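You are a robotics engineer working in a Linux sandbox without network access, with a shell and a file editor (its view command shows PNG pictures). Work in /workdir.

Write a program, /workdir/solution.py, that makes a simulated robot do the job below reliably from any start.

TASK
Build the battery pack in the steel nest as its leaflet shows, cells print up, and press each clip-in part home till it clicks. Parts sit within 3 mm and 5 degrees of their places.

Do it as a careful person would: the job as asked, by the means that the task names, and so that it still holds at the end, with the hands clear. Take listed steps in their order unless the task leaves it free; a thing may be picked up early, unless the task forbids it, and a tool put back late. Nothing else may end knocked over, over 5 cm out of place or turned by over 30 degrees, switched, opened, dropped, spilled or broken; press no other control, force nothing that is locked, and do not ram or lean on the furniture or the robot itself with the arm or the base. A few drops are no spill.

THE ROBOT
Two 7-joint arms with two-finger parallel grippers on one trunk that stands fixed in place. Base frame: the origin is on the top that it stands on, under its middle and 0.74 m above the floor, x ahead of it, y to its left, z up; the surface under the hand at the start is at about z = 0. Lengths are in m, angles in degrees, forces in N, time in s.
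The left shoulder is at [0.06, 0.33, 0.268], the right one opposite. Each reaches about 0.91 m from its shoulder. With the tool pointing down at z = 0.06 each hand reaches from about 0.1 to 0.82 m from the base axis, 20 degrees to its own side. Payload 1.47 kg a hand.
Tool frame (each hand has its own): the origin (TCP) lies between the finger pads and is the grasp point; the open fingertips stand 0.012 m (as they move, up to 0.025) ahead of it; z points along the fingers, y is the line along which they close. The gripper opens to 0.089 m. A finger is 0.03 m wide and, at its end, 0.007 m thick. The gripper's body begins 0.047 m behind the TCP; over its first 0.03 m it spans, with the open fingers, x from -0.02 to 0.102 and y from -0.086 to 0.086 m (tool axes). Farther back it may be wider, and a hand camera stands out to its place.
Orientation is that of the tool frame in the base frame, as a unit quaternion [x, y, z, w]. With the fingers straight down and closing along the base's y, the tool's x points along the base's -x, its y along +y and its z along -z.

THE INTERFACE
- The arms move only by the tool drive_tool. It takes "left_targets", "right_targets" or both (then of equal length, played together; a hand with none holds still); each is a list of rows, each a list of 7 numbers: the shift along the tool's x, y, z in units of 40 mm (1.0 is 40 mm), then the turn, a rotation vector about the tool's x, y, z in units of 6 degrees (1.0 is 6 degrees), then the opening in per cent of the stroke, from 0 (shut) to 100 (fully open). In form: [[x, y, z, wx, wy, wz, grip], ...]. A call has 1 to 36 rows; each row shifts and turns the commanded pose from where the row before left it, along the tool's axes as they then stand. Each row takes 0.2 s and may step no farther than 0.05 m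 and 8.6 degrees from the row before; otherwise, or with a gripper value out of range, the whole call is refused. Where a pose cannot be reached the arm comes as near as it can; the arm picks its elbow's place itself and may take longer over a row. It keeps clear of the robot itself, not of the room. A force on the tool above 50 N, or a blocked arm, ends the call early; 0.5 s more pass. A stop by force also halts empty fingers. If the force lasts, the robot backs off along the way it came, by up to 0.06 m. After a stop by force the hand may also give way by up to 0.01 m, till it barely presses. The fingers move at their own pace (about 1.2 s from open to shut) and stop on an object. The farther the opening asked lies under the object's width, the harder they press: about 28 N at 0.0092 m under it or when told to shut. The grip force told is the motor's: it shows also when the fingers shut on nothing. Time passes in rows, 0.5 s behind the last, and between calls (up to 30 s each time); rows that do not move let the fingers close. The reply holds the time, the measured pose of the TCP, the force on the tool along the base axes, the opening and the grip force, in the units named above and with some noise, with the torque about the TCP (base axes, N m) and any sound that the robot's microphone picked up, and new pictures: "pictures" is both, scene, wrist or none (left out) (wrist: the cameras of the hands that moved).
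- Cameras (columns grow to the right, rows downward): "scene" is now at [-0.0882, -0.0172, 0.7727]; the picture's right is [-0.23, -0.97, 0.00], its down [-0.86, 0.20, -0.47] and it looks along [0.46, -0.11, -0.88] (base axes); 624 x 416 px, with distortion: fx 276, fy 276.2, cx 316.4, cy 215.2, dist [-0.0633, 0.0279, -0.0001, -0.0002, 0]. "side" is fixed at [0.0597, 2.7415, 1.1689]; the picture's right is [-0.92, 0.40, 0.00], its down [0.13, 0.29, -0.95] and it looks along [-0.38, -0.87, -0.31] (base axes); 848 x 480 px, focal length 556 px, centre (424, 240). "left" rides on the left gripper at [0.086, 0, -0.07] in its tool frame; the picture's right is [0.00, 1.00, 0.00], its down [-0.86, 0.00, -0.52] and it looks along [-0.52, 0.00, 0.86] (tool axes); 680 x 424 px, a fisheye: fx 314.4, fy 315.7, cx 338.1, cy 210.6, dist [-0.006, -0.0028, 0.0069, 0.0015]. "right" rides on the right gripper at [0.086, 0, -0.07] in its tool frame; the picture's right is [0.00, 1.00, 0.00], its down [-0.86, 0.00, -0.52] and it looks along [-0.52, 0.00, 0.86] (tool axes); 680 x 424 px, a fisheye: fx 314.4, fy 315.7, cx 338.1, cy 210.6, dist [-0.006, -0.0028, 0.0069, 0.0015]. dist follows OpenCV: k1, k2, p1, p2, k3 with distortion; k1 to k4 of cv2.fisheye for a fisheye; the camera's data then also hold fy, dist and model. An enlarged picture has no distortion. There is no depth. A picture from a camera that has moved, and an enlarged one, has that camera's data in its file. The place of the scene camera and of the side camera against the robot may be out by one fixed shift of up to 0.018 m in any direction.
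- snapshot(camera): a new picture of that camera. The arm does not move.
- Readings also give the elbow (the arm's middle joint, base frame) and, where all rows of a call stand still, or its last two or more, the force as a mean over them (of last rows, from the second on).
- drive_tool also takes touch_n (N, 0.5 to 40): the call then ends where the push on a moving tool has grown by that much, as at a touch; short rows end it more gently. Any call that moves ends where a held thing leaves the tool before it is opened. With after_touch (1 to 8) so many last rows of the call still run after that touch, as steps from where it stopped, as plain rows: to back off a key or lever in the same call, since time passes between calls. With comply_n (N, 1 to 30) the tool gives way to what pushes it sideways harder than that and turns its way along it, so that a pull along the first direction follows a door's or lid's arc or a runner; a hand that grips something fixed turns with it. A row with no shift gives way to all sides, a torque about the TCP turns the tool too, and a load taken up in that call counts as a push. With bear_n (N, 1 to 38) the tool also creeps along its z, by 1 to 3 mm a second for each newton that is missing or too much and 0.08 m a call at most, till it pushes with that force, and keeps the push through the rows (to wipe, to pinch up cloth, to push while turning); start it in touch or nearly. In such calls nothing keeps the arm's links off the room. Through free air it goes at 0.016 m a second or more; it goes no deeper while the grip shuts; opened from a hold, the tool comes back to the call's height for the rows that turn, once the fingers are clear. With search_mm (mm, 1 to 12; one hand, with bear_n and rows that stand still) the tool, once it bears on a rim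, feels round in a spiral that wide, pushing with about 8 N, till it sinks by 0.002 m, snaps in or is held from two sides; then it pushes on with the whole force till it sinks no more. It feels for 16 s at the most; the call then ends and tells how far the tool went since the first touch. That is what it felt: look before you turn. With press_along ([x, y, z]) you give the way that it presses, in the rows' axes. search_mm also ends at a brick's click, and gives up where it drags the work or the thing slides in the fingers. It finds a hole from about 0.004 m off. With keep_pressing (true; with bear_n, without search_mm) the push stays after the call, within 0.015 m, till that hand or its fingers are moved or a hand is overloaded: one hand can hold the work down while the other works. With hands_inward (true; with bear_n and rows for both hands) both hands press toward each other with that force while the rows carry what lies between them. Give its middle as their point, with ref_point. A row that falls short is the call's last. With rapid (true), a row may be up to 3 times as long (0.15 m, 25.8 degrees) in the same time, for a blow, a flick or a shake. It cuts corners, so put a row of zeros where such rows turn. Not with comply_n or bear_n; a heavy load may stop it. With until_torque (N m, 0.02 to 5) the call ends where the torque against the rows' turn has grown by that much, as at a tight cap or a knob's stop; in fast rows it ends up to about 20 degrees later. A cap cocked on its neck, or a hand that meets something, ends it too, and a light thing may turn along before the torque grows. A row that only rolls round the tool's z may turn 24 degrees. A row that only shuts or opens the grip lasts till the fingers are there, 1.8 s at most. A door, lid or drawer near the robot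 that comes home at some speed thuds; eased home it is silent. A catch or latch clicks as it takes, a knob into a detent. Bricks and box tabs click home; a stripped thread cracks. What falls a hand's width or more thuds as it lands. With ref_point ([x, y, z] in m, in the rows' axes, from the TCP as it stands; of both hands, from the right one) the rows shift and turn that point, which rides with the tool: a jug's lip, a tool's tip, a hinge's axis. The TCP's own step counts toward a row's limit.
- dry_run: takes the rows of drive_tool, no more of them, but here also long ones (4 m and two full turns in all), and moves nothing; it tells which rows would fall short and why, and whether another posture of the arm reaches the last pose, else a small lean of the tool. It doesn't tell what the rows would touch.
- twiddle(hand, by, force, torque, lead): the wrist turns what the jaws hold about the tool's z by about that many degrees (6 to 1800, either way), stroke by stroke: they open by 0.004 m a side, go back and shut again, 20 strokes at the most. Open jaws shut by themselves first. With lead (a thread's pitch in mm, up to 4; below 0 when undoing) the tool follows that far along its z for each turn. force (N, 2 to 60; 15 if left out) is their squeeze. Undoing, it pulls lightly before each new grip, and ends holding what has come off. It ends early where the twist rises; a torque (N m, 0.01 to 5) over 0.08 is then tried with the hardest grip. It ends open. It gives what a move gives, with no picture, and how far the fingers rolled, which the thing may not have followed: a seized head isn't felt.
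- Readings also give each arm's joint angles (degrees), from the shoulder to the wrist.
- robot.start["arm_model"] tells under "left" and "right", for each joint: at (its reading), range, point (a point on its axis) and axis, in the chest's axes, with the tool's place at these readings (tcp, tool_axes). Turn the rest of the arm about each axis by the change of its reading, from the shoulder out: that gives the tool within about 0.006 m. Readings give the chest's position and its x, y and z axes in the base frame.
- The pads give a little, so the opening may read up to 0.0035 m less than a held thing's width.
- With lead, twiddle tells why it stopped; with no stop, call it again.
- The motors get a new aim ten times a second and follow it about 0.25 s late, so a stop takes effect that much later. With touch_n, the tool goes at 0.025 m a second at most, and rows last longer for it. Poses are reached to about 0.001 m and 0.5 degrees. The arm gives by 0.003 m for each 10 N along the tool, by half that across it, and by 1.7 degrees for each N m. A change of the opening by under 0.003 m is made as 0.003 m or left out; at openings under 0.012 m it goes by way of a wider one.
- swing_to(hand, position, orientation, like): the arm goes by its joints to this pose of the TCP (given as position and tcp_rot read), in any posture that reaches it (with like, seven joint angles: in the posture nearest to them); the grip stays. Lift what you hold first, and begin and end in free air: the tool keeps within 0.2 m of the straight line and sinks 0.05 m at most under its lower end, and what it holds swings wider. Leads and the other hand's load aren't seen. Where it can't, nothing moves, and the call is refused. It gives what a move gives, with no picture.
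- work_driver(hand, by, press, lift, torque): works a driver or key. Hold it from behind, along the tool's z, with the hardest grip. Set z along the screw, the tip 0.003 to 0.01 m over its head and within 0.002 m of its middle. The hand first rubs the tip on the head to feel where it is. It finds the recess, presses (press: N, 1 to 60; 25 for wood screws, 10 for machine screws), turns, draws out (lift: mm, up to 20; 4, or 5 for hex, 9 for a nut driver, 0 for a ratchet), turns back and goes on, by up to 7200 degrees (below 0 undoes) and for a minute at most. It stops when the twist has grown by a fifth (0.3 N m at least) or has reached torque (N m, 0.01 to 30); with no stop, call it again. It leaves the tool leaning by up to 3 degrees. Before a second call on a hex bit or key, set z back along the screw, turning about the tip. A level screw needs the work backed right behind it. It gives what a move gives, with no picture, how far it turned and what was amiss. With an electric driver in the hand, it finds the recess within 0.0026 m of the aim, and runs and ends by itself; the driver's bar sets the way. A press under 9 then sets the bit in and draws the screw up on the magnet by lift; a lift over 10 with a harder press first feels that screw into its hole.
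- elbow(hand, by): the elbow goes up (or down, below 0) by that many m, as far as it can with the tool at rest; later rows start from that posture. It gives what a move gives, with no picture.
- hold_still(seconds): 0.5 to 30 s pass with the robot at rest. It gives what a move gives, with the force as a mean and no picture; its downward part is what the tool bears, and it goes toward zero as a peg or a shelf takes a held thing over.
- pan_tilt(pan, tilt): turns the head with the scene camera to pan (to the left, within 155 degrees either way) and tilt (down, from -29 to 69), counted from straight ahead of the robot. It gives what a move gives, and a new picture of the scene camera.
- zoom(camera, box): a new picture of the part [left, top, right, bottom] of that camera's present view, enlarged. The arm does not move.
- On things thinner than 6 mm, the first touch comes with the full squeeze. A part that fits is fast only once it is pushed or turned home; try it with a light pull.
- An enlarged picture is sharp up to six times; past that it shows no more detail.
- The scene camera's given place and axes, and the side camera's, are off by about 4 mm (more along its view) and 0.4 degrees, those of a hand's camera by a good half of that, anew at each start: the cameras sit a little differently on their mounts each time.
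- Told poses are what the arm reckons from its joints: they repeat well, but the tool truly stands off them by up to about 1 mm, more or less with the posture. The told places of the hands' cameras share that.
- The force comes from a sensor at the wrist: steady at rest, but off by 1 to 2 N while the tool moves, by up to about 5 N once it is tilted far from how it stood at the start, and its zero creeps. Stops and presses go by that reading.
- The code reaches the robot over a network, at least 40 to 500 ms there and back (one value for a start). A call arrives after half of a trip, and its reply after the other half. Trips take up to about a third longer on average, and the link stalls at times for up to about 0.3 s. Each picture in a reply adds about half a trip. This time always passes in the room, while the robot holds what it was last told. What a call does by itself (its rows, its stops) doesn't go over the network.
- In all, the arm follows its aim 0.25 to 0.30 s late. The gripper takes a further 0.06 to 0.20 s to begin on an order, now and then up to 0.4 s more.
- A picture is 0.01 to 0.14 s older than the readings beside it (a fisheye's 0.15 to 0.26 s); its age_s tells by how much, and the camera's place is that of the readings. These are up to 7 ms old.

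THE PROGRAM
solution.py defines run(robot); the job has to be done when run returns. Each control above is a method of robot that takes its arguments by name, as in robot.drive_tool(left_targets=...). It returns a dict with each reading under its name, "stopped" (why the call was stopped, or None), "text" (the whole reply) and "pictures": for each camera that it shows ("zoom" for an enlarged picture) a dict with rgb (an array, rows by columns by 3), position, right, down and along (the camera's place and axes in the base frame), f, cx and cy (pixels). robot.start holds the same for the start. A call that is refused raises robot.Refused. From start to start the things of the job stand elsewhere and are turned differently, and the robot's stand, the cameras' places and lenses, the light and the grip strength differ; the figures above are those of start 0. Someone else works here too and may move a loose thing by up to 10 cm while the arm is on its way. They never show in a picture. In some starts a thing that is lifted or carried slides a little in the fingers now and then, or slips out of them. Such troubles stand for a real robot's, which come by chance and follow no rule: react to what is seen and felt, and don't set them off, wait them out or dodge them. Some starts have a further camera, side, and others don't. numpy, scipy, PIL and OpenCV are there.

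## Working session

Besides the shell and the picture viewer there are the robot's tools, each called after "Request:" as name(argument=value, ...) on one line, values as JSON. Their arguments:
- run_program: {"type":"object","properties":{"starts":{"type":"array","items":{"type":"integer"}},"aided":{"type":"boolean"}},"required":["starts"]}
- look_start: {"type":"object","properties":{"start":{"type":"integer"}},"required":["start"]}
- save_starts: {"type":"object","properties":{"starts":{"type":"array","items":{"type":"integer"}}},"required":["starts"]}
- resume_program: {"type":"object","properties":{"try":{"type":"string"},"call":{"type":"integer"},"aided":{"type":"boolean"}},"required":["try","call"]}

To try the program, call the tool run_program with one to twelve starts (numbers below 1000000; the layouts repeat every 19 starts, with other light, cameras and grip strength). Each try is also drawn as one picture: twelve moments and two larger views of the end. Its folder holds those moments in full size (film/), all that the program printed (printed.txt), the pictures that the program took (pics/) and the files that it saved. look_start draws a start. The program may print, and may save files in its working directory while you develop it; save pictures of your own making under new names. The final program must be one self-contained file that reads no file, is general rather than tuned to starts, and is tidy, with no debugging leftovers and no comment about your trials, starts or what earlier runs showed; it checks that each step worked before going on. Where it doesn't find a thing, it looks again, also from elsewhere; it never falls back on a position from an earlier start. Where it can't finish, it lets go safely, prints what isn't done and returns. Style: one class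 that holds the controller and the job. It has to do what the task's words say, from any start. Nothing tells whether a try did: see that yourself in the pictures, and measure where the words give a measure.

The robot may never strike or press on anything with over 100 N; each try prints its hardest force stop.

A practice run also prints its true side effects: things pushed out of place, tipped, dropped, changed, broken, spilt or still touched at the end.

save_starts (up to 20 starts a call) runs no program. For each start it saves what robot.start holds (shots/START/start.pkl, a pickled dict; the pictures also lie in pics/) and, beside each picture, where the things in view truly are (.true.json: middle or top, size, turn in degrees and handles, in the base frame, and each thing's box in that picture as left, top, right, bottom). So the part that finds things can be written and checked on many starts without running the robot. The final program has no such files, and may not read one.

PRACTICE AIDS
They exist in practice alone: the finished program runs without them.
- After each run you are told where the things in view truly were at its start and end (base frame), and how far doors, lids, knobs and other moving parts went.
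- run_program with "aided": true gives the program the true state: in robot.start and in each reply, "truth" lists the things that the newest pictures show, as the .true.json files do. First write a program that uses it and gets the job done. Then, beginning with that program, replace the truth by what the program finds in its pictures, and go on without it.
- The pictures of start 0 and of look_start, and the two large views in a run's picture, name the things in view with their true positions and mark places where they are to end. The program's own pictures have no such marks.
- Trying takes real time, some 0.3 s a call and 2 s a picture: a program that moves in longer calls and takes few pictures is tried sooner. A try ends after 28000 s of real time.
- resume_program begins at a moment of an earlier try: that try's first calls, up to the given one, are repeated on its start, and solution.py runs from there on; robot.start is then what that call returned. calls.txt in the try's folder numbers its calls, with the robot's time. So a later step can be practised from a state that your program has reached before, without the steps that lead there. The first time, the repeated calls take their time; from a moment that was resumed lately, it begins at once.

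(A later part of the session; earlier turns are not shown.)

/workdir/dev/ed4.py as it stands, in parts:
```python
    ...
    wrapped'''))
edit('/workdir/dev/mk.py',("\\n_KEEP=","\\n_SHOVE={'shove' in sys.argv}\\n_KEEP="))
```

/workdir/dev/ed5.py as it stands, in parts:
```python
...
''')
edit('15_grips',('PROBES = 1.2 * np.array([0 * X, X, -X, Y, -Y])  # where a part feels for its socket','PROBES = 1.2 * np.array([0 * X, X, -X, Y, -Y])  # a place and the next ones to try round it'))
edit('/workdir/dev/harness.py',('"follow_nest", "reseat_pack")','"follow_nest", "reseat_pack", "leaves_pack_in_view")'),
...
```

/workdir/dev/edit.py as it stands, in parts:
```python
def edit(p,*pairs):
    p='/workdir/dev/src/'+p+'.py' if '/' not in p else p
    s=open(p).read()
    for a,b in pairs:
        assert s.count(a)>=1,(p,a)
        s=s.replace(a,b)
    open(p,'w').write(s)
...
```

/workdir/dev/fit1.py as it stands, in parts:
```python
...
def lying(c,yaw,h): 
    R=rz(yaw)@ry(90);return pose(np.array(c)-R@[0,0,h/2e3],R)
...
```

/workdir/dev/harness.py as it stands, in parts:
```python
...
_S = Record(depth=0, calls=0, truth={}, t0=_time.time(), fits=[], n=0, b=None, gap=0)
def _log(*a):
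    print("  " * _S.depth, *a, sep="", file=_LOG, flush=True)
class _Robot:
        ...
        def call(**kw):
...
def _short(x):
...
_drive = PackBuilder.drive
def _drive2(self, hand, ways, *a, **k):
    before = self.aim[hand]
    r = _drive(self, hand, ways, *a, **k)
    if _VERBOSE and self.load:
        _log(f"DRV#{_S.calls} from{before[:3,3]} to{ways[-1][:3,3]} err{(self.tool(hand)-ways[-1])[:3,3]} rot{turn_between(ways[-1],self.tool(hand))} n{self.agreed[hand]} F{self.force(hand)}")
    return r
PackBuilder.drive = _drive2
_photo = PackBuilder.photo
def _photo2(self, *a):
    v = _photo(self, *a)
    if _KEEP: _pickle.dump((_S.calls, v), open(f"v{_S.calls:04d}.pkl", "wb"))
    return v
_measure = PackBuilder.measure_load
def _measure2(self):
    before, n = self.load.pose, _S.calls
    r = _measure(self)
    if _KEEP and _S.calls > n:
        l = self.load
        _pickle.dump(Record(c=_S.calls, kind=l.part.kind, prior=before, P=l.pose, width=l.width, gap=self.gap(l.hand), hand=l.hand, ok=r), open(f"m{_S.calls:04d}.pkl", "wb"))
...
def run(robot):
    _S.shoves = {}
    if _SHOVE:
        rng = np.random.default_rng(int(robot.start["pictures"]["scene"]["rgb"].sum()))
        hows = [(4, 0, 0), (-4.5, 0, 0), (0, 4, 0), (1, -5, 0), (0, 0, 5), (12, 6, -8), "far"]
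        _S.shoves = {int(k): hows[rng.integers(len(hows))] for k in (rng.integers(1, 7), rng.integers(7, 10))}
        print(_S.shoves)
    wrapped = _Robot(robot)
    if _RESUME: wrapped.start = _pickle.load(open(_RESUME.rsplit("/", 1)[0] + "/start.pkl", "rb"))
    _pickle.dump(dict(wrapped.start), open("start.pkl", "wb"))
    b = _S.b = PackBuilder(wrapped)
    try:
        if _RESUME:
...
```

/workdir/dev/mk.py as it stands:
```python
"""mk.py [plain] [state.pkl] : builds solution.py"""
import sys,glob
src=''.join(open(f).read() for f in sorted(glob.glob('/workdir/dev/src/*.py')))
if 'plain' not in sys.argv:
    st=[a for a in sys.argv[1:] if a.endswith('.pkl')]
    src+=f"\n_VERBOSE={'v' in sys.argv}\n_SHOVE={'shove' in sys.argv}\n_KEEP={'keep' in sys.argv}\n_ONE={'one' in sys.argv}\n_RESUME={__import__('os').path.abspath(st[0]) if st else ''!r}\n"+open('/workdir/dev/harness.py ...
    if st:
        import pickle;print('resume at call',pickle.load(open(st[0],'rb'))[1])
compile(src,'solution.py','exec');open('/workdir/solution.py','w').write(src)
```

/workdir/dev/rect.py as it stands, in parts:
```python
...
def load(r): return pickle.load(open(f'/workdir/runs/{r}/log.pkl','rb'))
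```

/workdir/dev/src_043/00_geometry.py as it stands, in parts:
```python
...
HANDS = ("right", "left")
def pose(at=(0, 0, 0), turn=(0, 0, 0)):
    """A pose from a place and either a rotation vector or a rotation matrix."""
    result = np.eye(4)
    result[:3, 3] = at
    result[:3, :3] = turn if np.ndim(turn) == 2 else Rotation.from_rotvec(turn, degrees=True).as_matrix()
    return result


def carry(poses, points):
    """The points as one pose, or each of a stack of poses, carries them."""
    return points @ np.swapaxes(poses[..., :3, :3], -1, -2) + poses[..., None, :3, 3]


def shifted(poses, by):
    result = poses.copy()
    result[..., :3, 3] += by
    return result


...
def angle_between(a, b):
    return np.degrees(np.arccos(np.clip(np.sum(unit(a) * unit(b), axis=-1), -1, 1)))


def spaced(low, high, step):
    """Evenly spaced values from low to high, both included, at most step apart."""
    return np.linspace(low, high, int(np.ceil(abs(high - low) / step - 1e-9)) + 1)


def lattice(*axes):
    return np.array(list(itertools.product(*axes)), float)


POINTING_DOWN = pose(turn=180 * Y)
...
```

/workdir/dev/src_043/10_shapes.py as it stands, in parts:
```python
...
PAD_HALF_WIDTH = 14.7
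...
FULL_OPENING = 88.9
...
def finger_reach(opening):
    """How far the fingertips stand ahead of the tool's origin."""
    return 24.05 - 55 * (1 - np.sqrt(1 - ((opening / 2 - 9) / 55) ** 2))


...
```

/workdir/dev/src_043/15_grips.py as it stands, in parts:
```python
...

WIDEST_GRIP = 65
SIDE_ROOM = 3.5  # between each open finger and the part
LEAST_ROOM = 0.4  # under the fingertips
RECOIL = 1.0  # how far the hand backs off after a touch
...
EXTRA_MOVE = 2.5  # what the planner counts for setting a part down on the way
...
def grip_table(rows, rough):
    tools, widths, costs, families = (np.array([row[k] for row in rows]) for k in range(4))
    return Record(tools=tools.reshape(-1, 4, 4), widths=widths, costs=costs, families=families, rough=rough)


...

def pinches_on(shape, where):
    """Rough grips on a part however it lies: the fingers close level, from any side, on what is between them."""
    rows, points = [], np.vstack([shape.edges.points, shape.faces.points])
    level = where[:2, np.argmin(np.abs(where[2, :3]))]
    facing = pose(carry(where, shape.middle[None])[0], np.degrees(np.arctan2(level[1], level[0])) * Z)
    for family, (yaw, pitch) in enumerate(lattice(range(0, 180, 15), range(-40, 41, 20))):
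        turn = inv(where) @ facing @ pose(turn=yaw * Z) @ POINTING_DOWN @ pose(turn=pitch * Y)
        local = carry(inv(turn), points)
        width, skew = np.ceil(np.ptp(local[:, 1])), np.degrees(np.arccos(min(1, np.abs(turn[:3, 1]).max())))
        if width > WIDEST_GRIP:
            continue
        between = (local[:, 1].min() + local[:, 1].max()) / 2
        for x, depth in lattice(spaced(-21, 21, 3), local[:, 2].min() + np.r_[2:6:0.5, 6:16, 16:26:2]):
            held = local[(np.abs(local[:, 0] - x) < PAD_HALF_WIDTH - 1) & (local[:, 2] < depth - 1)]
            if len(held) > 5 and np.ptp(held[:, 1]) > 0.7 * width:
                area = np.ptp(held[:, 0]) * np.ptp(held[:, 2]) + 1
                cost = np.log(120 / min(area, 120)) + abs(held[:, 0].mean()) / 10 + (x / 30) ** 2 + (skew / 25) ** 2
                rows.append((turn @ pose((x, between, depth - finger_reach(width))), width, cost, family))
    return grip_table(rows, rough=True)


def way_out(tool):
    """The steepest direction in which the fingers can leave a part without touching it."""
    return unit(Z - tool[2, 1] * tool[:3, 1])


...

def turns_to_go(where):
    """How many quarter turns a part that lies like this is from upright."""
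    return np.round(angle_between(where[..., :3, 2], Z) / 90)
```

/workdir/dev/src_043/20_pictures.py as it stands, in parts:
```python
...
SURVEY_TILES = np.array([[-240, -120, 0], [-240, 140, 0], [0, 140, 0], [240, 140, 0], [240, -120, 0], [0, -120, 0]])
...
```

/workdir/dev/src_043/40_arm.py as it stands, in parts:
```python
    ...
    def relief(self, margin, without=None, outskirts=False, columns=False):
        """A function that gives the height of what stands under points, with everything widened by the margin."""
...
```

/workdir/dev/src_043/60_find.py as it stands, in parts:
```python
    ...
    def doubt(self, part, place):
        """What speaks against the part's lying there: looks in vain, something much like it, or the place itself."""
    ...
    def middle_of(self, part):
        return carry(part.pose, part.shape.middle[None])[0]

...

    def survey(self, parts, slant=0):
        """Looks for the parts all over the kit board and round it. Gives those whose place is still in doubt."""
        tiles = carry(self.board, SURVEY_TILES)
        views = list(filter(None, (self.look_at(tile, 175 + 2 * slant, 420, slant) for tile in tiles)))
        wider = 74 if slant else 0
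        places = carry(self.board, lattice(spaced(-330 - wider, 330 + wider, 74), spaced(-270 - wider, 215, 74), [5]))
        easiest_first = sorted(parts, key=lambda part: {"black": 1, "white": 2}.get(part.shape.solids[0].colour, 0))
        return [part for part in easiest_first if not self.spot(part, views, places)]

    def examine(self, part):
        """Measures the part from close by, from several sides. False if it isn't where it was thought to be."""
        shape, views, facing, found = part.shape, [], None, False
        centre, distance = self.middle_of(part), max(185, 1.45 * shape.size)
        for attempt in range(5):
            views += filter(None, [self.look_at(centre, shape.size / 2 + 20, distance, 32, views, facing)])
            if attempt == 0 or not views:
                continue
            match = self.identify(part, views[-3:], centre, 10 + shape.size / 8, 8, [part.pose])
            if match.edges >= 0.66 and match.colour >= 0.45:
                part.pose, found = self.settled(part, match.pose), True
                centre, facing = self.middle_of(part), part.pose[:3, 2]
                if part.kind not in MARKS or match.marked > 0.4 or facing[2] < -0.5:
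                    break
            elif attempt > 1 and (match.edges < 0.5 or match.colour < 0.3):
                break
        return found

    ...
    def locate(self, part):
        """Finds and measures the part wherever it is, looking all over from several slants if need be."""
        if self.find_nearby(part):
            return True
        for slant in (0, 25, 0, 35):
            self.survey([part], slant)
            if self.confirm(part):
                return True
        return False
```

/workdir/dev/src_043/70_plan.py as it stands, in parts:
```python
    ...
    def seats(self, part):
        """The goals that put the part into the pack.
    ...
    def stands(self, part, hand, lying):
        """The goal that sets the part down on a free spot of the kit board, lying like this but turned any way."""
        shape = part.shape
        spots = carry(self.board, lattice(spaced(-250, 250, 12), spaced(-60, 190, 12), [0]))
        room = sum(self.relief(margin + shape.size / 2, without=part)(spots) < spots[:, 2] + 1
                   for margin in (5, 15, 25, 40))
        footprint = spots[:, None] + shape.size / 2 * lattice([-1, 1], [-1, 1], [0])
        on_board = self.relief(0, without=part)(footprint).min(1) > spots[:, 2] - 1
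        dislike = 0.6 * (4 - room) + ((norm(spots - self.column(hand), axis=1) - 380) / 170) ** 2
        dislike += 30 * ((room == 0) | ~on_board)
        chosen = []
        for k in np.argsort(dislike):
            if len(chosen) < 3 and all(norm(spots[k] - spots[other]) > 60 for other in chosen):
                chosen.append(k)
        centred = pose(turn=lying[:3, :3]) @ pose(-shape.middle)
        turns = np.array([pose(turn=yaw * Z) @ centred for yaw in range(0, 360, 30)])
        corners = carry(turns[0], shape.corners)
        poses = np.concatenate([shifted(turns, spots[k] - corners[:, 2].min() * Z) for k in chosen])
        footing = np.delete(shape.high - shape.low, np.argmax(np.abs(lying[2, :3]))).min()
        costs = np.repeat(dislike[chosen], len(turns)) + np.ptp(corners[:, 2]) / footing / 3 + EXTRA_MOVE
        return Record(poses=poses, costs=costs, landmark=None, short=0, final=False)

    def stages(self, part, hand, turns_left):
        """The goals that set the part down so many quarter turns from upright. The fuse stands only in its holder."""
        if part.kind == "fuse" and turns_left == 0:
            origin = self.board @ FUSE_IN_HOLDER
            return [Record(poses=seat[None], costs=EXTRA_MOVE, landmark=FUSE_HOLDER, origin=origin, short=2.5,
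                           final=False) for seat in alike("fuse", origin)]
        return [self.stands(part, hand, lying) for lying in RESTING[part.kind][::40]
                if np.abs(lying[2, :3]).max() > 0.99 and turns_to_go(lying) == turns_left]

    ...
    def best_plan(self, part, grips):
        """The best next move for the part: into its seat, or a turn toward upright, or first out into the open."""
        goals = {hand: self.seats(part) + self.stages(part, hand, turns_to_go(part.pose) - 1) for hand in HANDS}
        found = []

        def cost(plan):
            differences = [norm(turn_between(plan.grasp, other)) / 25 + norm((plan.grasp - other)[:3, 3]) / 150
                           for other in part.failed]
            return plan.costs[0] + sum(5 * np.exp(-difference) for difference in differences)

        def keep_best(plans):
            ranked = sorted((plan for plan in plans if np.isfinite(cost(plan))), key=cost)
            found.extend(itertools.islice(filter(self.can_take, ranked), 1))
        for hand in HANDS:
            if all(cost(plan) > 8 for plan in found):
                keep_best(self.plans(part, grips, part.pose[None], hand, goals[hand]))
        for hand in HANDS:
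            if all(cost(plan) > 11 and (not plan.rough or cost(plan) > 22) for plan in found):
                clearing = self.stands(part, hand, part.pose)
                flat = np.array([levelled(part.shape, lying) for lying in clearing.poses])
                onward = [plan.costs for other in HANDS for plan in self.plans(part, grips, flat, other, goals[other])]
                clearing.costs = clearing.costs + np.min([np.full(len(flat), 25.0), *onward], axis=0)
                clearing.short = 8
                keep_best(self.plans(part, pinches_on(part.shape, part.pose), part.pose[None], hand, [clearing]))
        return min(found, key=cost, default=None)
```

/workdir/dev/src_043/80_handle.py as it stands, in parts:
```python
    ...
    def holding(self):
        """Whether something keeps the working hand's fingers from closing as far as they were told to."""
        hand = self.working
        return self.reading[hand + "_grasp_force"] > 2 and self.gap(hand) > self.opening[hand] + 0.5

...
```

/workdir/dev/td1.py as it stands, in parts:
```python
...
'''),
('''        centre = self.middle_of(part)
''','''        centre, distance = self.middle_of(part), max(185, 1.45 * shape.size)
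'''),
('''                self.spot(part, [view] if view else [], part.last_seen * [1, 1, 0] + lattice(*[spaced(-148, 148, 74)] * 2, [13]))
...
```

```bash
cd /workdir/dev; cat edit.py; cat > e1.py <<'EOF'
from edit import *
between('15_grips','def pinches_on(shape, where):','def way_out(tool):','''def pinches_on(shape, where):
    """Rough grips on a part however it lies: the fingers close level, from any side, on what is between them."""
    rows, points = [], np.vstack([shape.edges.points, shape.faces.points])
    level = where[:2, np.argmin(np.abs(where[2, :3]))]
    facing = pose(carry(where, shape.middle[None])[0], np.degrees(np.arctan2(level[1], level[0])) * Z)
    for family, (yaw, pitch) in enumerate(lattice(range(0, 180, 15), range(-40, 41, 20))):
        turn = inv(where) @ facing @ pose(turn=yaw * Z) @ POINTING_DOWN @ pose(turn=pitch * Y)
        local, across = carry(inv(turn), points), points[:, np.argmax(np.abs(turn[:3, 1]))]
        skew = np.degrees(np.arccos(min(1, np.abs(turn[:3, 1]).max())))
        for x, depth in lattice(spaced(-27, 27, 3), local[:, 2].min() + np.r_[2:6:0.5, 6:16, 16:26:2]):
            bite = np.minimum(PAD_HALF_WIDTH - np.abs(local[:, 0] - x), depth - local[:, 2])
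            held, between = local[bite > 1], local[bite > -3, 1]
            if len(held) > 5 and np.ptp(across[bite > 1]) > 0.7 * np.ptp(across) and np.ptp(between) < WIDEST_PINCH:
                width, area = np.ceil(np.ptp(between)), np.ptp(held[:, 0]) * np.ptp(held[:, 2]) + 1
                cost = np.log(120 / min(area, 120)) + abs(held[:, 0].mean()) / 10 + (x / 30) ** 2 + (skew / 25) ** 2
                cost += 1.5 * (width > WIDEST_GRIP) + 3 * (1 - np.ptp(held[:, 1]) / np.ptp(local[:, 1]))
                tool = turn @ pose((x, (between.min() + between.max()) / 2, depth - finger_reach(width)))
                rows.append((tool, width, cost, family))
    return grip_table(rows, rough=True)


''')
edit('15_grips',('WIDEST_GRIP = 65\n','WIDEST_GRIP = 65\nWIDEST_PINCH = 80\n'),
('''def turns_to_go(where):
    """How many quarter turns a part that lies like this is from upright."""
    return np.round(angle_between(where[..., :3, 2], Z) / 90)
''','''def turns_to_go(shape, where):
    """How many quarter turns a part that lies like this is from upright. A long one can't be rolled off its side."""
    up = np.argmax(np.abs(where[2, :3]))
    if up == 2:
        return 0 if where[2, 2] > 0 else 2
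    return 2 if up == 1 and shape.high[0] - shape.low[0] > WIDEST_GRIP else 1


def tippiness(shape, where):
    """How easily a part falls over that is set down like this."""
    up = np.argmax(np.abs(where[2, :3]))
    heights = shape.corners[:, up] * np.sign(where[2, up])
    footing = np.delete(np.ptp(shape.corners[heights < heights.min() + 0.5], axis=0), up).min()
    return min(6, np.ptp(heights) / footing / 3)
'''))
edit('70_plan',('''        corners = carry(turns[0], shape.corners)
        poses = np.concatenate([shifted(turns, spots[k] - corners[:, 2].min() * Z) for k in chosen])
        footing = np.delete(shape.high - shape.low, np.argmax(np.abs(lying[2, :3]))).min()
        costs = np.repeat(dislike[chosen], len(turns)) + np.ptp(corners[:, 2]) / footing / 3 + EXTRA_MOVE
''','''        lowest = carry(turns[0], shape.corners)[:, 2].min()
        poses = np.concatenate([shifted(turns, spots[k] - lowest * Z) for k in chosen])
        costs = np.repeat(dislike[chosen], len(turns)) + tippiness(shape, lying) + EXTRA_MOVE
'''),
('turns_to_go(lying) == turns_left','turns_to_go(part.shape, lying) == turns_left'),
('''        goals = {hand: self.seats(part) + self.stages(part, hand, turns_to_go(part.pose) - 1) for hand in HANDS}
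''','''        turns_left = turns_to_go(part.shape, part.pose) - 1
        goals = {hand: self.seats(part) + self.stages(part, hand, turns_left) for hand in HANDS}
'''))
edit('60_find',('''    def survey(self, parts, slant=0):
        """Looks for the parts all over the kit board and round it. Gives those whose place is still in doubt."""
        tiles = carry(self.board, SURVEY_TILES)
''','''    def survey(self, parts, slant=0, aside=0):
        """Looks for the parts on and round the kit board, or so far beside it. Gives those that are still in doubt."""
        area = self.board @ pose(aside * X)
        tiles = carry(area, SURVEY_TILES)
'''),
('''        places = carry(self.board, lattice(spaced(-330 - wider, 330 + wider, 74), spaced(-270 - wider, 215, 74), [5]))
''','''        places = carry(area, lattice(spaced(-330 - wider, 330 + wider, 74), spaced(-270 - wider, 215 + wider, 74), [5]))
'''),
('''        centre, distance = self.middle_of(part), max(185, 1.45 * shape.size)
''','''        centre = self.middle_of(part)
        distance = max(185, 1.45 * shape.size, 2.1 * self.relief(0, outskirts=True)(centre))
'''),
('''        for slant in (0, 25, 0, 35):
            self.survey([part], slant)
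''','''        for slant, aside in ((0, 0), (25, 0), (0, 500), (0, -500), (0, 0), (35, 0)):
            self.survey([part], slant, aside)
'''))
EOF
python e1.py; awk 'length>120{print FILENAME": "FNR}' src/*.py
export OMP_NUM_THREADS=1 OPENBLAS_NUM_THREADS=1
(timeout 560 python mc.py src "range(0,200,2)" > mc_b0.txt 2>&1 &) ; timeout 560 python mc.py src "range(1,200,2)" > mc_b1.txt 2>&1; cat mc_b?.txt | wc -l; cat mc_b?.txt | sort -n | grep -E "NONE| c(2[0-9]|[3-9][0-9])|Error"
```

```text
def edit(p,*pairs):
    p='/workdir/dev/src/'+p+'.py' if '/' not in p else p
    s=open(p).read()
    for a,b in pairs:
        assert s.count(a)>=1,(p,a)
        s=s.replace(a,b)
    open(p,'w').write(s)
def between(p,a,b,new):
    p='/workdir/dev/src/'+p+'.py' if '/' not in p else p
    s=open(p).read();i=s.index(a);j=s.index(b,i+1) if b else len(s)
    open(p,'w').write(s[:i]+new+s[j:])
199
47 spacer pad [51.7 63.   2. ] up [-0.0, 0.0, -1.0] rough c31 w76 7s
65 spacer pad [-110.7   -4.     2. ] up [-0.0, 0.0, -1.0] rough c31 w76 6s
92 spacer pad [  6.3 -95.1   0.4] up [0.12, -0.11, -0.99] rough c28 w37 6s
128 spacer pad [28.1 41.5 27. ] up [0.67, -0.0, -0.74] rough c29 w37 7s
173 spacer pad [-91.5  -4.   27. ] up [-0.67, -0.0, -0.74] rough c28 w37 6s
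191 spacer pad [90.5 40.2 14.3] up [0.0, -0.71, 0.7] rough c33 w76 7s
```

```bash
cd /workdir/dev; cat > e2.py <<'EOF'
from edit import *
edit('/workdir/dev/mk.py',("_SHOVE={'shove' in sys.argv}","_DROP={'drop' in sys.argv}\\n_SHOVE={'shove' in sys.argv}"))
edit('/workdir/dev/harness.py',('''    before = self.aim[hand]
    r = _drive(self, hand, ways, *a, **k)
''','''    before = self.aim[hand]
    if _DROP and self.load and len(self.parts) == 10 and _sys._getframe(1).f_code.co_name == "follow" and self.load.plan.goal.final and self.holding():
        index = [p is self.load.part for p in self.parts].index(True)
        if index in _S.drops:
            share = _S.drops.pop(index)
            rows = self.rows(hand, ways, *a)
            n = max(0, int(share * len(rows)) - 2)
            for first in range(0, max(0, n - 30), 30): self.call("drive_tool", **{hand + "_targets": rows[first:min(first + 30, n - 30)]})
            wide = min(100, 100 * (self.load.width + 10) / FULL_OPENING)
            self.call("drive_tool", **{hand + "_targets": rows[max(0, n - 30):n] + [[*r[:6], wide] for r in (rows + [[0] * 7] * 3)[n:n + 3]]})
            self.call("drive_tool", **{hand + "_targets": [[0] * 6 + [rows[0][6]]]})
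            self.aim[hand], self.agreed[hand] = self.tool(hand), 1
            self.reading = {**self.reading, "stopped": "dropped by the test"}
            _log(f"=== DROP {self.load.part.kind} at {_short(inv(self.nest) @ self.tool(hand) @ self.load.pose)} holding {self.holding()}")
            return False
    r = _drive(self, hand, ways, *a, **k)
'''),('''    _S.shoves = {}
''','''    _S.shoves = {}
    rng = np.random.default_rng(int(robot.start["pictures"]["scene"]["rgb"].sum()))
    _S.drops = {k: rng.uniform(0.5, 1.05) for k in range(10) if rng.random() < 0.7} if _DROP and not _RESUME else {}
'''))
EOF
python e2.py; python mk.py drop; sed -n 1,38p harness.py | cut -c1-220
```

```text
# ======================= development harness =======================
import time as _time, pickle as _pickle, traceback as _tb, sys as _sys
np.set_printoptions(suppress=True, linewidth=220, precision=1)
_LOG = open("log.txt", "w")
_S = Record(depth=0, calls=0, truth={}, t0=_time.time(), fits=[], n=0, b=None, gap=0)
def _log(*a):
    print("  " * _S.depth, *a, sep="", file=_LOG, flush=True)
class _Robot:
    def __init__(self, robot):
        self._r, self.start, self.Refused = robot, robot.start, robot.Refused
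    def __getattr__(self, name):
        def call(**kw):
            _S.calls += 1
            try: r = getattr(self._r, name)(**kw)
            except self.Refused as e:
                _log(f"#{_S.calls} {name} REFUSED {e}"); _S.calls -= 1; raise
            for t in (r.get("truth") or {}).get("things", []) if isinstance(r.get("truth"), dict) else (r.get("truth") or []):
                _S.truth.setdefault(t["name"], []).append((_S.calls, t))
            if name in ("drive_tool", "swing_to"):
                h = _S.b.working or "right"
                opts = {k: v for k, v in kw.items() if "targets" not in k and name == "drive_tool"}
                extra = [l for l in r["text"].split("\n") if any(w in l.lower() for w in ("sound", "click", "thud", "crack", "heard"))]
                up = [_sys._getframe(k).f_code.co_name for k in (2, 3)]
                if opts and (r["stopped"] or opts.get("touch_n") != 3) or r["stopped"] or up == ["set_opening", "pick"] and r[h+'_opening'] * 1000 < _S.gap - 1 or up[0] == "bear_down" or extra:
                    _log(f"#{_S.calls} {name[:5]} {opts} p{1000*np.array(r[h+'_position'])} F{np.array(r[h+'_wrist_force'])} gap{1000*r[h+'_opening']:.1f} g{r[h+'_grasp_force']:.0f} {'TOUCH' if 'changed by as much' in (r
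                if r[h + "_elbow"][2] < 0.3: _log(f"#{_S.calls} ELBOW {1000*np.array(r[h+'_elbow'])} j{np.array(r[h+'_joint angles'])}")
                _S.gap = 1000 * r[h + '_opening']
            if name == "dry_run" and "fall short" in r["text"]:
                _log(f"#{_S.calls} dry: {r['text'].partition('(')[2][:70]!r}")
            return r
        return call
def _pose(T):
    b = _S.b
    if T is None: return "None"
    R = inv(b.nest) @ T if b.nest is not None else T
    return f"{R[:3,3]}r{Rotation.from_matrix(R[:3,:3]).as_rotvec(degrees=True)}"
```

Request:
run_program(starts=[76,77,78,79,80,81,82,83], aided=true)

```text
start 76: the program ran to its end; ended at 3487 s after 1926 calls; force stops 0; side effects: none; picture: runs/044_start76/film.png
truly, at the start (base frame, m): pack chassis middle [0.26, 0.115, 0.023], turned -90.0 degrees; pack cell middle [0.242, -0.384, 0.009], turned -169.0 degrees; spacer pad middle [0.379, -0.159, 0.01], turned -165.0 degrees; pack cell middle [0.299, -0.241, 0.013], turned -90.0 degrees; protection board middle [0.447, -0.24, 0.021], turned -90.0 degrees; tab bridge middle [0.127, -0.209, 0.005], turned 111.0 degrees; terminal block middle [0.324, -0.327, 0.014], turned 154.0 degrees; fuse middle [0.411, -0.355, 0.011], turned -96.0 degrees; pack cover middle [0.437, 0.092, 0.023], turned 149.0 degrees; terminal cap middle [0.447, -0.315, 0.014], turned 17.0 degrees; pack leaflet middle [0.643, -0.128, 0.133], turned -86.0 degrees; pack kit board middle [0.335, -0.08, 0.008], turned -90.0 degrees; assembly nest middle [0.27, -0.08, 0.018], turned -90.0 degrees; new anvil middle [0.365, 0.25, 0.019], turned -90.0 degrees; anvil holder middle [0.365, 0.25, 0.005], turned -90.0 degrees; stop bar middle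 [0.293, 0.4, 0.096], turned -90.0 degrees
truly, at the end (base frame, m): pack chassis middle [0.271, -0.079, 0.038], turned -90.0 degrees; pack cell middle [0.272, -0.054, 0.036], turned -90.0 degrees; spacer pad middle [0.272, -0.051, 0.043], turned -90.0 degrees; pack cell middle [0.271, -0.054, 0.051], turned -90.0 degrees; protection board middle [0.271, -0.127, 0.039], turned -90.0 degrees; tab bridge middle [0.271, -0.101, 0.043], turned -90.0 degrees; terminal block middle [0.271, -0.135, 0.053], turned -90.0 degrees; fuse middle [0.272, -0.118, 0.047], turned 89.0 degrees; pack cover middle [0.271, -0.079, 0.046], turned -90.0 degrees; terminal cap middle [0.271, -0.135, 0.068], turned 90.0 degrees; folded work t-shirt middle [0.124, -0.829, 0.029], turned -89.0 degrees; work t-shirt middle [0.134, -0.544, 0.046], its own corners (two of the hem, then the upper outer ends) [[0.092, -0.641, 0.002], [0.11, -0.61, 0.002], [0.174, -0.641, 0.031], [0.16, -0.639, 0.004]], the middle of its top edge [0.156, -0.485, 0.079], 12% lying open; folded work t-shirt middle [0.141, -0.824, 0.009], turned -91.0 degrees; stop bar middle [0.293, 0.4, 0.096], turned -90.0 degrees; upper die shoe middle [0.287, 0.4, 0.073], turned -90.0 degrees; knurled nut middle [0.242, 0.4, 0.055], turned -90.0 degrees
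calls 1926 real 4422s home 10 clicks 6

start 77: the program ran to its end; ended at 2012 s after 1267 calls; force stops 0; side effects: none; picture: runs/044_start77/film.png
truly, at the start (base frame, m): pack chassis middle [0.217, 0.191, 0.023], turned -117.0 degrees; pack cell middle [0.143, -0.141, 0.005], turned -84.0 degrees; spacer pad middle [0.384, -0.214, 0.018], turned -84.0 degrees; pack cell middle [0.299, -0.241, 0.013], turned -90.0 degrees; protection board middle [0.447, -0.24, 0.021], turned -90.0 degrees; tab bridge middle [0.245, -0.277, 0.013], turned -71.0 degrees; terminal block middle [0.388, -0.368, 0.012], turned -90.0 degrees; fuse middle [0.346, -0.305, 0.011], turned 43.0 degrees; pack cover middle [0.451, 0.055, 0.023], turned 80.0 degrees; terminal cap middle [0.5, -0.35, 0.01], turned 121.0 degrees; pack leaflet middle [0.648, -0.05, 0.133], turned -88.0 degrees; pack kit board middle [0.335, -0.08, 0.008], turned -90.0 degrees; assembly nest middle [0.27, -0.08, 0.018], turned -90.0 degrees; new anvil middle [0.365, 0.25, 0.019], turned -90.0 degrees; anvil holder middle [0.365, 0.25, 0.005], turned -90.0 degrees
truly, at the end (base frame, m): pack chassis middle [0.271, -0.079, 0.038], turned -90.0 degrees; pack cell middle [0.271, -0.054, 0.051], turned -90.0 degrees; spacer pad middle [0.271, -0.051, 0.043], turned -90.0 degrees; pack cell middle [0.271, -0.054, 0.036], turned -90.0 degrees; protection board middle [0.271, -0.127, 0.039], turned -90.0 degrees; tab bridge middle [0.271, -0.101, 0.043], turned -90.0 degrees; terminal block middle [0.271, -0.135, 0.052], turned 91.0 degrees; fuse middle [0.271, -0.118, 0.047], turned 89.0 degrees; pack cover middle [0.271, -0.079, 0.046], turned -90.0 degrees; terminal cap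 middle [0.271, -0.135, 0.068], turned -90.0 degrees; folded work t-shirt middle [0.124, -0.829, 0.029], turned -89.0 degrees; work t-shirt middle [0.134, -0.544, 0.046], its own corners (two of the hem, then the upper outer ends) [[0.092, -0.641, 0.002], [0.11, -0.61, 0.002], [0.174, -0.641, 0.031], [0.16, -0.639, 0.004]], the middle of its top edge [0.156, -0.485, 0.079], 12% lying open; folded work t-shirt middle [0.141, -0.824, 0.009], turned -91.0 degrees; stop bar middle [0.293, 0.4, 0.096], turned -90.0 degrees; upper die shoe middle [0.287, 0.4, 0.073], turned -90.0 degrees; knurled nut middle [0.242, 0.4, 0.055], turned -90.0 degrees
calls 1267 real 2697s home 10 clicks 6

start 78: the program ran to its end; ended at 3046 s after 1780 calls; force stops 0; side effects: none; picture: runs/044_start78/film.png
truly, at the start (base frame, m): pack chassis middle [0.239, 0.192, 0.023], turned 119.0 degrees; pack cell middle [0.111, -0.16, 0.005], turned 85.0 degrees; spacer pad middle [0.452, -0.081, 0.01], turned 10.0 degrees; pack cell middle [0.299, -0.241, 0.013], turned -90.0 degrees; protection board middle [0.447, -0.24, 0.021], turned -90.0 degrees; tab bridge middle [0.246, -0.348, 0.013], turned -129.0 degrees; terminal block middle [0.48, -0.329, 0.014], turned -4.0 degrees; fuse middle [0.203, -0.11, 0.011], turned 167.0 degrees; pack cover middle [0.451, 0.104, 0.023], turned -90.0 degrees; terminal cap middle [0.44, -0.33, 0.014], turned -90.0 degrees; pack kit board middle [0.335, -0.08, 0.008], turned -90.0 degrees; assembly nest middle [0.27, -0.08, 0.018], turned -90.0 degrees; new anvil middle [0.365, 0.25, 0.019], turned -90.0 degrees; anvil holder middle [0.365, 0.25, 0.005], turned -90.0 degrees; pack leaflet middle [0.646, -0.163, 0.133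], turned -92.0 degrees; stop bar middle [0.293, 0.4, 0.096], turned -90.0 degrees
truly, at the end (base frame, m): pack chassis middle [0.271, -0.079, 0.038], turned -90.0 degrees; pack cell middle [0.271, -0.054, 0.051], turned -90.0 degrees; spacer pad middle [0.271, -0.051, 0.043], turned -90.0 degrees; pack cell middle [0.271, -0.054, 0.036], turned -90.0 degrees; protection board middle [0.272, -0.127, 0.039], turned -90.0 degrees; tab bridge middle [0.271, -0.101, 0.043], turned -90.0 degrees; terminal block middle [0.272, -0.135, 0.053], turned 90.0 degrees; fuse middle [0.271, -0.118, 0.047], turned 90.0 degrees; pack cover middle [0.271, -0.079, 0.046], turned -90.0 degrees; terminal cap middle [0.272, -0.135, 0.068], turned -90.0 degrees; folded work t-shirt middle [0.124, -0.829, 0.029], turned -89.0 degrees; work t-shirt middle [0.134, -0.544, 0.046], its own corners (two of the hem, then the upper outer ends) [[0.092, -0.641, 0.002], [0.11, -0.61, 0.002], [0.174, -0.641, 0.031], [0.16, -0.639, 0.004]], the middle of its top edge [0.156, -0.485, 0.079], 12% lying open; folded work t-shirt middle [0.141, -0.824, 0.009], turned -91.0 degrees; stop bar middle [0.293, 0.4, 0.096], turned -90.0 degrees; upper die shoe middle [0.287, 0.4, 0.073], turned -90.0 degrees; knurled nut middle [0.242, 0.4, 0.055], turned -90.0 degrees
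calls 1780 real 3883s home 10 clicks 6

start 79: the program ran to its end; ended at 4002 s after 2072 calls; force stops 0; side effects: none; picture: runs/044_start79/film.png
truly, at the start (base frame, m): pack chassis middle [0.191, 0.074, 0.023], turned 165.0 degrees; pack cell middle [0.112, -0.194, 0.005], turned -110.0 degrees; spacer pad middle [0.353, -0.285, 0.015], turned 58.0 degrees; pack cell middle [0.299, -0.291, 0.013], turned -90.0 degrees; protection board middle [0.447, -0.29, 0.021], turned -90.0 degrees; tab bridge middle [0.232, -0.301, 0.013], turned -174.0 degrees; terminal block middle [0.453, -0.36, 0.014], turned -162.0 degrees; fuse middle [0.191, -0.162, 0.011], turned -159.0 degrees; pack cover middle [0.442, -0.153, 0.023], turned 148.0 degrees; terminal cap middle [0.409, -0.396, 0.014], turned -174.0 degrees; pack leaflet middle [0.659, -0.136, 0.133], turned -92.0 degrees; pack kit board middle [0.335, -0.13, 0.008], turned -90.0 degrees; assembly nest middle [0.27, -0.13, 0.018], turned -90.0 degrees; new anvil middle [0.365, 0.2, 0.019], turned -90.0 degrees; anvil holder middle [0.365, 0.2, 0.005], turned -90.0 degrees; work t-shirt middle [0.134, -0.594, 0.046], its own corners (two of the hem, then the upper outer ends) [[0.092, -0.691, 0.002], [0.11, -0.66, 0.002], [0.173, -0.691, 0.031], [0.16, -0.689, 0.004]], the middle of its top edge [0.156, -0.535, 0.079], 12% lying open
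truly, at the end (base frame, m): pack chassis middle [0.272, -0.129, 0.038], turned -90.0 degrees; pack cell middle [0.272, -0.104, 0.051], turned -90.0 degrees; spacer pad middle [0.272, -0.101, 0.043], turned 90.0 degrees; pack cell middle [0.271, -0.104, 0.036], turned -90.0 degrees; protection board middle [0.272, -0.177, 0.039], turned -90.0 degrees; tab bridge middle [0.272, -0.151, 0.043], turned -90.0 degrees; terminal block middle [0.272, -0.185, 0.053], turned 90.0 degrees; fuse middle [0.272, -0.168, 0.047], turned -90.0 degrees; pack cover middle [0.272, -0.129, 0.046], turned -90.0 degrees; terminal cap middle [0.272, -0.185, 0.068], turned 90.0 degrees; work t-shirt middle [0.134, -0.594, 0.046], its own corners (two of the hem, then the upper outer ends) [[0.092, -0.691, 0.002], [0.11, -0.66, 0.002], [0.173, -0.691, 0.031], [0.16, -0.689, 0.004]], the middle of its top edge [0.156, -0.535, 0.079], 12% lying open; folded work t-shirt middle [0.124, -0.879, 0.029], turned -89.0 degrees; folded work t-shirt middle [0.141, -0.874, 0.009], turned -91.0 degrees
calls 2072 real 5016s home 10 clicks 6

start 80: the program ran to its end; ended at 3004 s after 1891 calls; force stops 0; side effects: none; picture: runs/044_start80/film.png
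truly, at the start (base frame, m): pack chassis middle [0.176, 0.112, 0.022], turned -46.0 degrees; pack cell middle [0.159, -0.115, 0.01], turned 160.0 degrees; spacer pad middle [0.448, -0.074, 0.01], turned -79.0 degrees; pack cell middle [0.299, -0.241, 0.013], turned -90.0 degrees; protection board middle [0.447, -0.24, 0.021], turned -90.0 degrees; tab bridge middle [0.224, -0.244, 0.013], turned -141.0 degrees; terminal block middle [0.367, -0.33, 0.025], turned -90.0 degrees; fuse middle [0.496, -0.322, 0.003], turned 86.0 degrees; pack cover middle [0.382, 0.068, 0.023], turned 165.0 degrees; terminal cap middle [0.419, -0.337, 0.014], turned 25.0 degrees; new anvil middle [0.365, 0.25, 0.019], turned -90.0 degrees; pack leaflet middle [0.628, -0.154, 0.133], turned -89.0 degrees; anvil holder middle [0.365, 0.25, 0.005], turned -90.0 degrees; pack kit board middle [0.335, -0.08, 0.008], turned -90.0 degrees; assembly nest middle [0.27, -0.08, 0.018], turned -90.0 degrees; stop bar middle [0.293, 0.4, 0.096], turned -90.0 degrees
truly, at the end (base frame, m): pack chassis middle [0.271, -0.08, 0.038], turned -90.0 degrees; pack cell middle [0.272, -0.054, 0.051], turned -90.0 degrees; spacer pad middle [0.272, -0.051, 0.043], turned -90.0 degrees; pack cell middle [0.271, -0.055, 0.036], turned -90.0 degrees; protection board middle [0.271, -0.128, 0.039], turned -90.0 degrees; tab bridge middle [0.271, -0.102, 0.043], turned -90.0 degrees; terminal block middle [0.271, -0.136, 0.053], turned -90.0 degrees; fuse middle [0.271, -0.119, 0.047], turned 90.0 degrees; pack cover middle [0.271, -0.08, 0.046], turned -90.0 degrees; terminal cap middle [0.271, -0.136, 0.068], turned 90.0 degrees; folded work t-shirt middle [0.124, -0.829, 0.029], turned -89.0 degrees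; work t-shirt middle [0.134, -0.544, 0.046], its own corners (two of the hem, then the upper outer ends) [[0.092, -0.641, 0.002], [0.11, -0.61, 0.002], [0.173, -0.641, 0.031], [0.16, -0.639, 0.004]], the middle of its top edge [0.156, -0.485, 0.079], 12% lying open; folded work t-shirt middle [0.141, -0.824, 0.009], turned -91.0 degrees; stop bar middle [0.293, 0.4, 0.096], turned -90.0 degrees; upper die shoe middle [0.287, 0.4, 0.073], turned -90.0 degrees; knurled nut middle [0.242, 0.4, 0.055], turned -90.0 degrees
calls 1891 real 3878s home 10 clicks 6

start 81: the program ran to its end; ended at 2650 s after 1414 calls; force stops 0; side effects: none; picture: runs/044_start81/film.png
truly, at the start (base frame, m): pack chassis middle [0.207, -0.088, 0.023], turned 46.0 degrees; pack cell middle [0.17, -0.458, 0.011], turned -169.0 degrees; spacer pad middle [0.404, -0.217, 0.01], turned 93.0 degrees; pack cell middle [0.299, -0.441, 0.013], turned -90.0 degrees; protection board middle [0.447, -0.44, 0.021], turned -90.0 degrees; tab bridge middle [0.073, -0.489, 0.005], turned 173.0 degrees; terminal block middle [0.371, -0.565, 0.012], turned -90.0 degrees; fuse middle [0.304, -0.547, 0.011], turned -96.0 degrees; pack cover middle [0.385, -0.071, 0.023], turned -23.0 degrees; terminal cap middle [0.495, -0.526, 0.01], turned 152.0 degrees; work t-shirt middle [0.134, -0.744, 0.046], its own corners (two of the hem, then the upper outer ends) [[0.092, -0.841, 0.002], [0.11, -0.81, 0.002], [0.173, -0.841, 0.031], [0.16, -0.839, 0.004]], the middle of its top edge [0.156, -0.685, 0.079], 12% lying open; new anvil middle [0.365, 0.05, 0.019], turned -90.0 degrees; anvil holder middle [0.365, 0.05, 0.005], turned -90.0 degrees; stop bar middle [0.293,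 0.2, 0.096], turned -90.0 degrees; upper die shoe middle [0.287, 0.2, 0.073], turned -90.0 degrees; pack leaflet middle [0.62, -0.25, 0.133], turned -89.0 degrees
truly, at the end (base frame, m): pack chassis middle [0.271, -0.28, 0.038], turned -90.0 degrees; pack cell middle [0.271, -0.255, 0.051], turned -90.0 degrees; spacer pad middle [0.272, -0.251, 0.043], turned 90.0 degrees; pack cell middle [0.271, -0.255, 0.036], turned -90.0 degrees; protection board middle [0.271, -0.328, 0.039], turned -91.0 degrees; terminal block middle [0.271, -0.336, 0.053], turned -90.0 degrees; fuse middle [0.271, -0.319, 0.047], turned 90.0 degrees; pack cover middle [0.271, -0.28, 0.046], turned -90.0 degrees; terminal cap middle [0.271, -0.336, 0.068], turned 90.0 degrees; work t-shirt middle [0.134, -0.744, 0.046], its own corners (two of the hem, then the upper outer ends) [[0.092, -0.841, 0.002], [0.11, -0.81, 0.002], [0.173, -0.841, 0.031], [0.16, -0.839, 0.004]], the middle of its top edge [0.156, -0.685, 0.079], 12% lying open; folded work t-shirt middle [0.124, -1.029, 0.029], turned -89.0 degrees; folded work t-shirt middle [0.141, -1.024, 0.009], turned -91.0 degrees
calls 1414 real 3340s home 10 clicks 6

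start 82: the program ran to its end; ended at 3654 s after 1903 calls; force stops 0; side effects: none; picture: runs/044_start82/film.png
truly, at the start (base frame, m): pack chassis middle [0.164, 0.087, 0.023], turned 77.0 degrees; pack cell middle [0.165, -0.26, 0.013], turned -15.0 degrees; spacer pad middle [0.38, -0.221, 0.01], turned 89.0 degrees; pack cell middle [0.296, -0.426, 0.01], turned -170.0 degrees; protection board middle [0.397, -0.29, 0.021], turned -90.0 degrees; tab bridge middle [0.14, -0.392, 0.013], turned 168.0 degrees; terminal block middle [0.379, -0.421, 0.011], turned -90.0 degrees; fuse middle [0.278, -0.371, 0.011], turned -142.0 degrees; pack cover middle [0.332, -0.017, 0.023], turned -91.0 degrees; terminal cap middle [0.426, -0.417, 0.011], turned -40.0 degrees; work t-shirt middle [0.084, -0.594, 0.046], its own corners (two of the hem, then the upper outer ends) [[0.042, -0.691, 0.002], [0.06, -0.66, 0.002], [0.123, -0.691, 0.031], [0.11, -0.689, 0.004]], the middle of its top edge [0.106, -0.535, 0.079], 12% lying open; folded work t-shirt middle [0.074, -0.879, 0.029], turned -89.0 degrees; folded work t-shirt middle [0.091, -0.874, 0.009], turned -91.0 degrees; pack leaflet middle [0.582, -0.202, 0.133], turned -87.0 degrees; pack kit board middle [0.285, -0.13, 0.008], turned -90.0 degrees; assembly nest middle [0.22, -0.13, 0.018], turned -90.0 degrees
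truly, at the end (base frame, m): pack chassis middle [0.221, -0.129, 0.038], turned -90.0 degrees; pack cell middle [0.221, -0.104, 0.051], turned -90.0 degrees; spacer pad middle [0.221, -0.101, 0.043], turned 90.0 degrees; pack cell middle [0.221, -0.103, 0.036], turned -90.0 degrees; protection board middle [0.221, -0.177, 0.039], turned -90.0 degrees; tab bridge middle [0.221, -0.151, 0.043], turned -90.0 degrees; terminal block middle [0.221, -0.185, 0.053], turned 90.0 degrees; fuse middle [0.221, -0.168, 0.047], turned -90.0 degrees; pack cover middle [0.221, -0.129, 0.046], turned -90.0 degrees; terminal cap middle [0.221, -0.185, 0.068], turned 90.0 degrees; work t-shirt middle [0.084, -0.591, 0.042], its own corners (two of the hem, then the upper outer ends) [[0.042, -0.691, 0.002], [0.06, -0.66, 0.002], [0.123, -0.69, 0.033], [0.11, -0.689, 0.005]], the middle of its top edge [0.106, -0.526, 0.052], 13% lying open; folded work t-shirt middle [0.074, -0.879, 0.029], turned -89.0 degrees; folded work t-shirt middle [0.091, -0.874, 0.009], turned -91.0 degrees; burnt anvil middle [0.335, 0.47, 0.014], turned -90.0 degrees; stop bar middle [0.243, 0.35, 0.096], turned -90.0 degrees; upper die shoe middle [0.237, 0.35, 0.073], turned -90.0 degrees
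calls 1903 real 5005s home 10 clicks 6

start 83: the program ran to its end; ended at 3209 s after 1781 calls; force stops 0; side effects: none; picture: runs/044_start83/film.png
truly, at the start (base frame, m): pack chassis middle [0.2, 0.113, 0.023], turned -112.0 degrees; pack cell middle [0.136, -0.211, 0.005], turned 169.0 degrees; spacer pad middle [0.365, -0.196, 0.016], turned -53.0 degrees; pack cell middle [0.299, -0.241, 0.013], turned -90.0 degrees; protection board middle [0.447, -0.24, 0.021], turned -90.0 degrees; tab bridge middle [0.195, -0.313, 0.013], turned 178.0 degrees; terminal block middle [0.462, -0.367, 0.012], turned -90.0 degrees; fuse middle [0.319, -0.336, 0.011], turned 68.0 degrees; pack cover middle [0.45, 0.033, 0.023], turned -72.0 degrees; terminal cap middle [0.494, -0.319, 0.01], turned -152.0 degrees; pack kit board middle [0.335, -0.08, 0.008], turned -90.0 degrees; assembly nest middle [0.27, -0.08, 0.018], turned -90.0 degrees; new anvil middle [0.365, 0.25, 0.019], turned -90.0 degrees; anvil holder middle [0.365, 0.25, 0.005], turned -90.0 degrees; pack leaflet middle [0.645, -0.127, 0.133], turned -87.0 degrees; stop bar middle [0.293, 0.4, 0.096], turned -90.0 degrees
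truly, at the end (base frame, m): pack chassis middle [0.272, -0.079, 0.038], turned -90.0 degrees; pack cell middle [0.272, -0.054, 0.051], turned -90.0 degrees; spacer pad middle [0.272, -0.052, 0.043], turned -90.0 degrees; pack cell middle [0.272, -0.054, 0.036], turned -90.0 degrees; protection board middle [0.272, -0.127, 0.039], turned -90.0 degrees; tab bridge middle [0.272, -0.102, 0.043], turned -91.0 degrees; terminal block middle [0.272, -0.135, 0.053], turned -90.0 degrees; fuse middle [0.272, -0.118, 0.048], turned -90.0 degrees; pack cover middle [0.272, -0.079, 0.046], turned -90.0 degrees; terminal cap middle [0.272, -0.135, 0.068], turned 90.0 degrees; folded work t-shirt middle [0.124, -0.829, 0.029], turned -89.0 degrees; work t-shirt middle [0.134, -0.544, 0.046], its own corners (two of the hem, then the upper outer ends) [[0.092, -0.641, 0.002], [0.11, -0.61, 0.002], [0.174, -0.641, 0.031], [0.16, -0.639, 0.004]], the middle of its top edge [0.156, -0.485, 0.079], 12% lying open; folded work t-shirt middle [0.141, -0.824, 0.009], turned -91.0 degrees; stop bar middle [0.293, 0.4, 0.096], turned -90.0 degrees; upper die shoe middle [0.287, 0.4, 0.073], turned -90.0 degrees; knurled nut middle [0.242, 0.4, 0.055], turned -90.0 degrees
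calls 1781 real 4125s home 10 clicks 6
```

```bash
cd /workdir/runs; for d in 044_*; do echo "$d: $(grep -ac '=== DROP' $d/log.txt) drops, $(grep -ac 'left the tool' $d/log.txt) slips"; awk '/^install\(/{if(n)printf "%s:%d/%d ", k,n,s; k=$0; sub(/install\(/,"",k); sub(/\).*/,"",k); n=0; s=0} /best_plan/{n++} /survey\(/{s++} END{printf "%s:%d/%d\n",k,n,s}' $d/log.txt; done; grep -ah "best_plan" 044*/log.txt | sed -E 's/^ *//; s/cost.*//' | sort | uniq -c | sort -rn | tr -s ' ' | tr '\n' ';'
```

```text
044_start76: 10 drops, 1 slips
chassis:1/0 protection board:2/0 cell:5/0 spacer pad:2/0 cell:2/0 tab bridge:6/0 terminal block:2/0 fuse:4/0 cover:2/0 terminal cap:3/0
044_start77: 5 drops, 0 slips
chassis:1/0 protection board:1/0 cell:1/0 spacer pad:3/0 cell:1/0 tab bridge:3/0 terminal block:2/0 fuse:8/0 cover:1/0 terminal cap:1/0
044_start78: 8 drops, 1 slips
chassis:1/0 protection board:2/0 cell:2/0 spacer pad:3/0 cell:2/0 tab bridge:5/0 terminal block:3/0 fuse:3/0 cover:2/0 terminal cap:2/0
044_start79: 10 drops, 0 slips
chassis:2/0 protection board:2/0 cell:2/0 spacer pad:3/0 cell:3/1 tab bridge:4/1 terminal block:4/0 fuse:6/0 cover:2/0 terminal cap:3/0
044_start80: 9 drops, 0 slips
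chassis:4/0 protection board:2/0 cell:3/0 spacer pad:2/0 cell:3/0 tab bridge:4/0 terminal block:1/0 fuse:7/0 cover:3/0 terminal cap:2/0
044_start81: 6 drops, 0 slips
chassis:1/0 protection board:1/1 cell:1/0 spacer pad:3/0 cell:2/0 tab bridge:1/0 terminal block:1/0 fuse:6/0 cover:2/0 terminal cap:3/0
044_start82: 6 drops, 3 slips
chassis:3/1 protection board:2/0 cell:2/0 spacer pad:1/0 cell:2/0 tab bridge:5/1 terminal block:1/0 fuse:5/0 cover:1/0 terminal cap:5/0
044_start83: 10 drops, 0 slips
chassis:2/0 protection board:3/0 cell:1/0 spacer pad:3/0 cell:2/0 tab bridge:4/0 terminal block:3/0 fuse:6/1 cover:3/0 terminal cap:1/0
 29 best_plan(cell) -> right SEAT ; 19 best_plan(tab bridge) -> right SEAT ; 16 best_plan(spacer pad) -> right SEAT ; 16 best_plan(fuse) -> right SEAT ; 16 best_plan(chassis) -> right SEAT ; 15 best_plan(fuse) -> right holder ; 14 best_plan(terminal cap) -> right SEAT ; 14 best_plan(terminal block) -> right SEAT ; 14 best_plan(protection board) -> right SEAT ; 14 best_plan(fuse) -> right rough ; 12 best_plan(cover) -> right SEAT ; 7 best_plan(tab bridge) -> right rough ; 5 best_plan(tab bridge) -> right stand ; 4 best_plan(spacer pad) -> right rough ; 3 best_plan(terminal cap) -> right stand ; 3 best_plan(terminal block) -> right rough ; 3 best_plan(cell) -> right rough ; 2 best_plan(terminal cap) -> left stand ; 2 best_plan(cover) -> left stand ; 2 best_plan(cover) -> left SEAT ; 1 best_plan(terminal cap) -> right rough ; 1 best_plan(tab bridge) -> left stand ; 1 best_plan(protection board) -> right rough ; 1 best_plan(cell) -> right stand ;
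```

```bash
cd /workdir/dev; cp -r src src_044; python mk.py plain; wc -l ../solution.py; awk 'length>120{print FNR}' ../solution.py; grep -n "open(\|pickle\|truth\|_S\.\|harness" ../solution.py; python - <<'EOF'
import ast,re,collections
s=open('/workdir/solution.py').read(); t=ast.parse(s)
names=[n.name for n in ast.walk(t) if isinstance(n,ast.FunctionDef)]+[x.id for n in t.body if isinstance(n,ast.Assign) for y in n.targets for x in ast.walk(y) if isinstance(x,ast.Name)]
print([n for n in set(names) if len(re.findall(r'\b'+n+r'\b',s))<2])
EOF
md5sum ../solution.py
```

```text
1944 ../solution.py
['__init__']
893930f1fc9769cd3ffd7a869a3fdb41  ../solution.py
```

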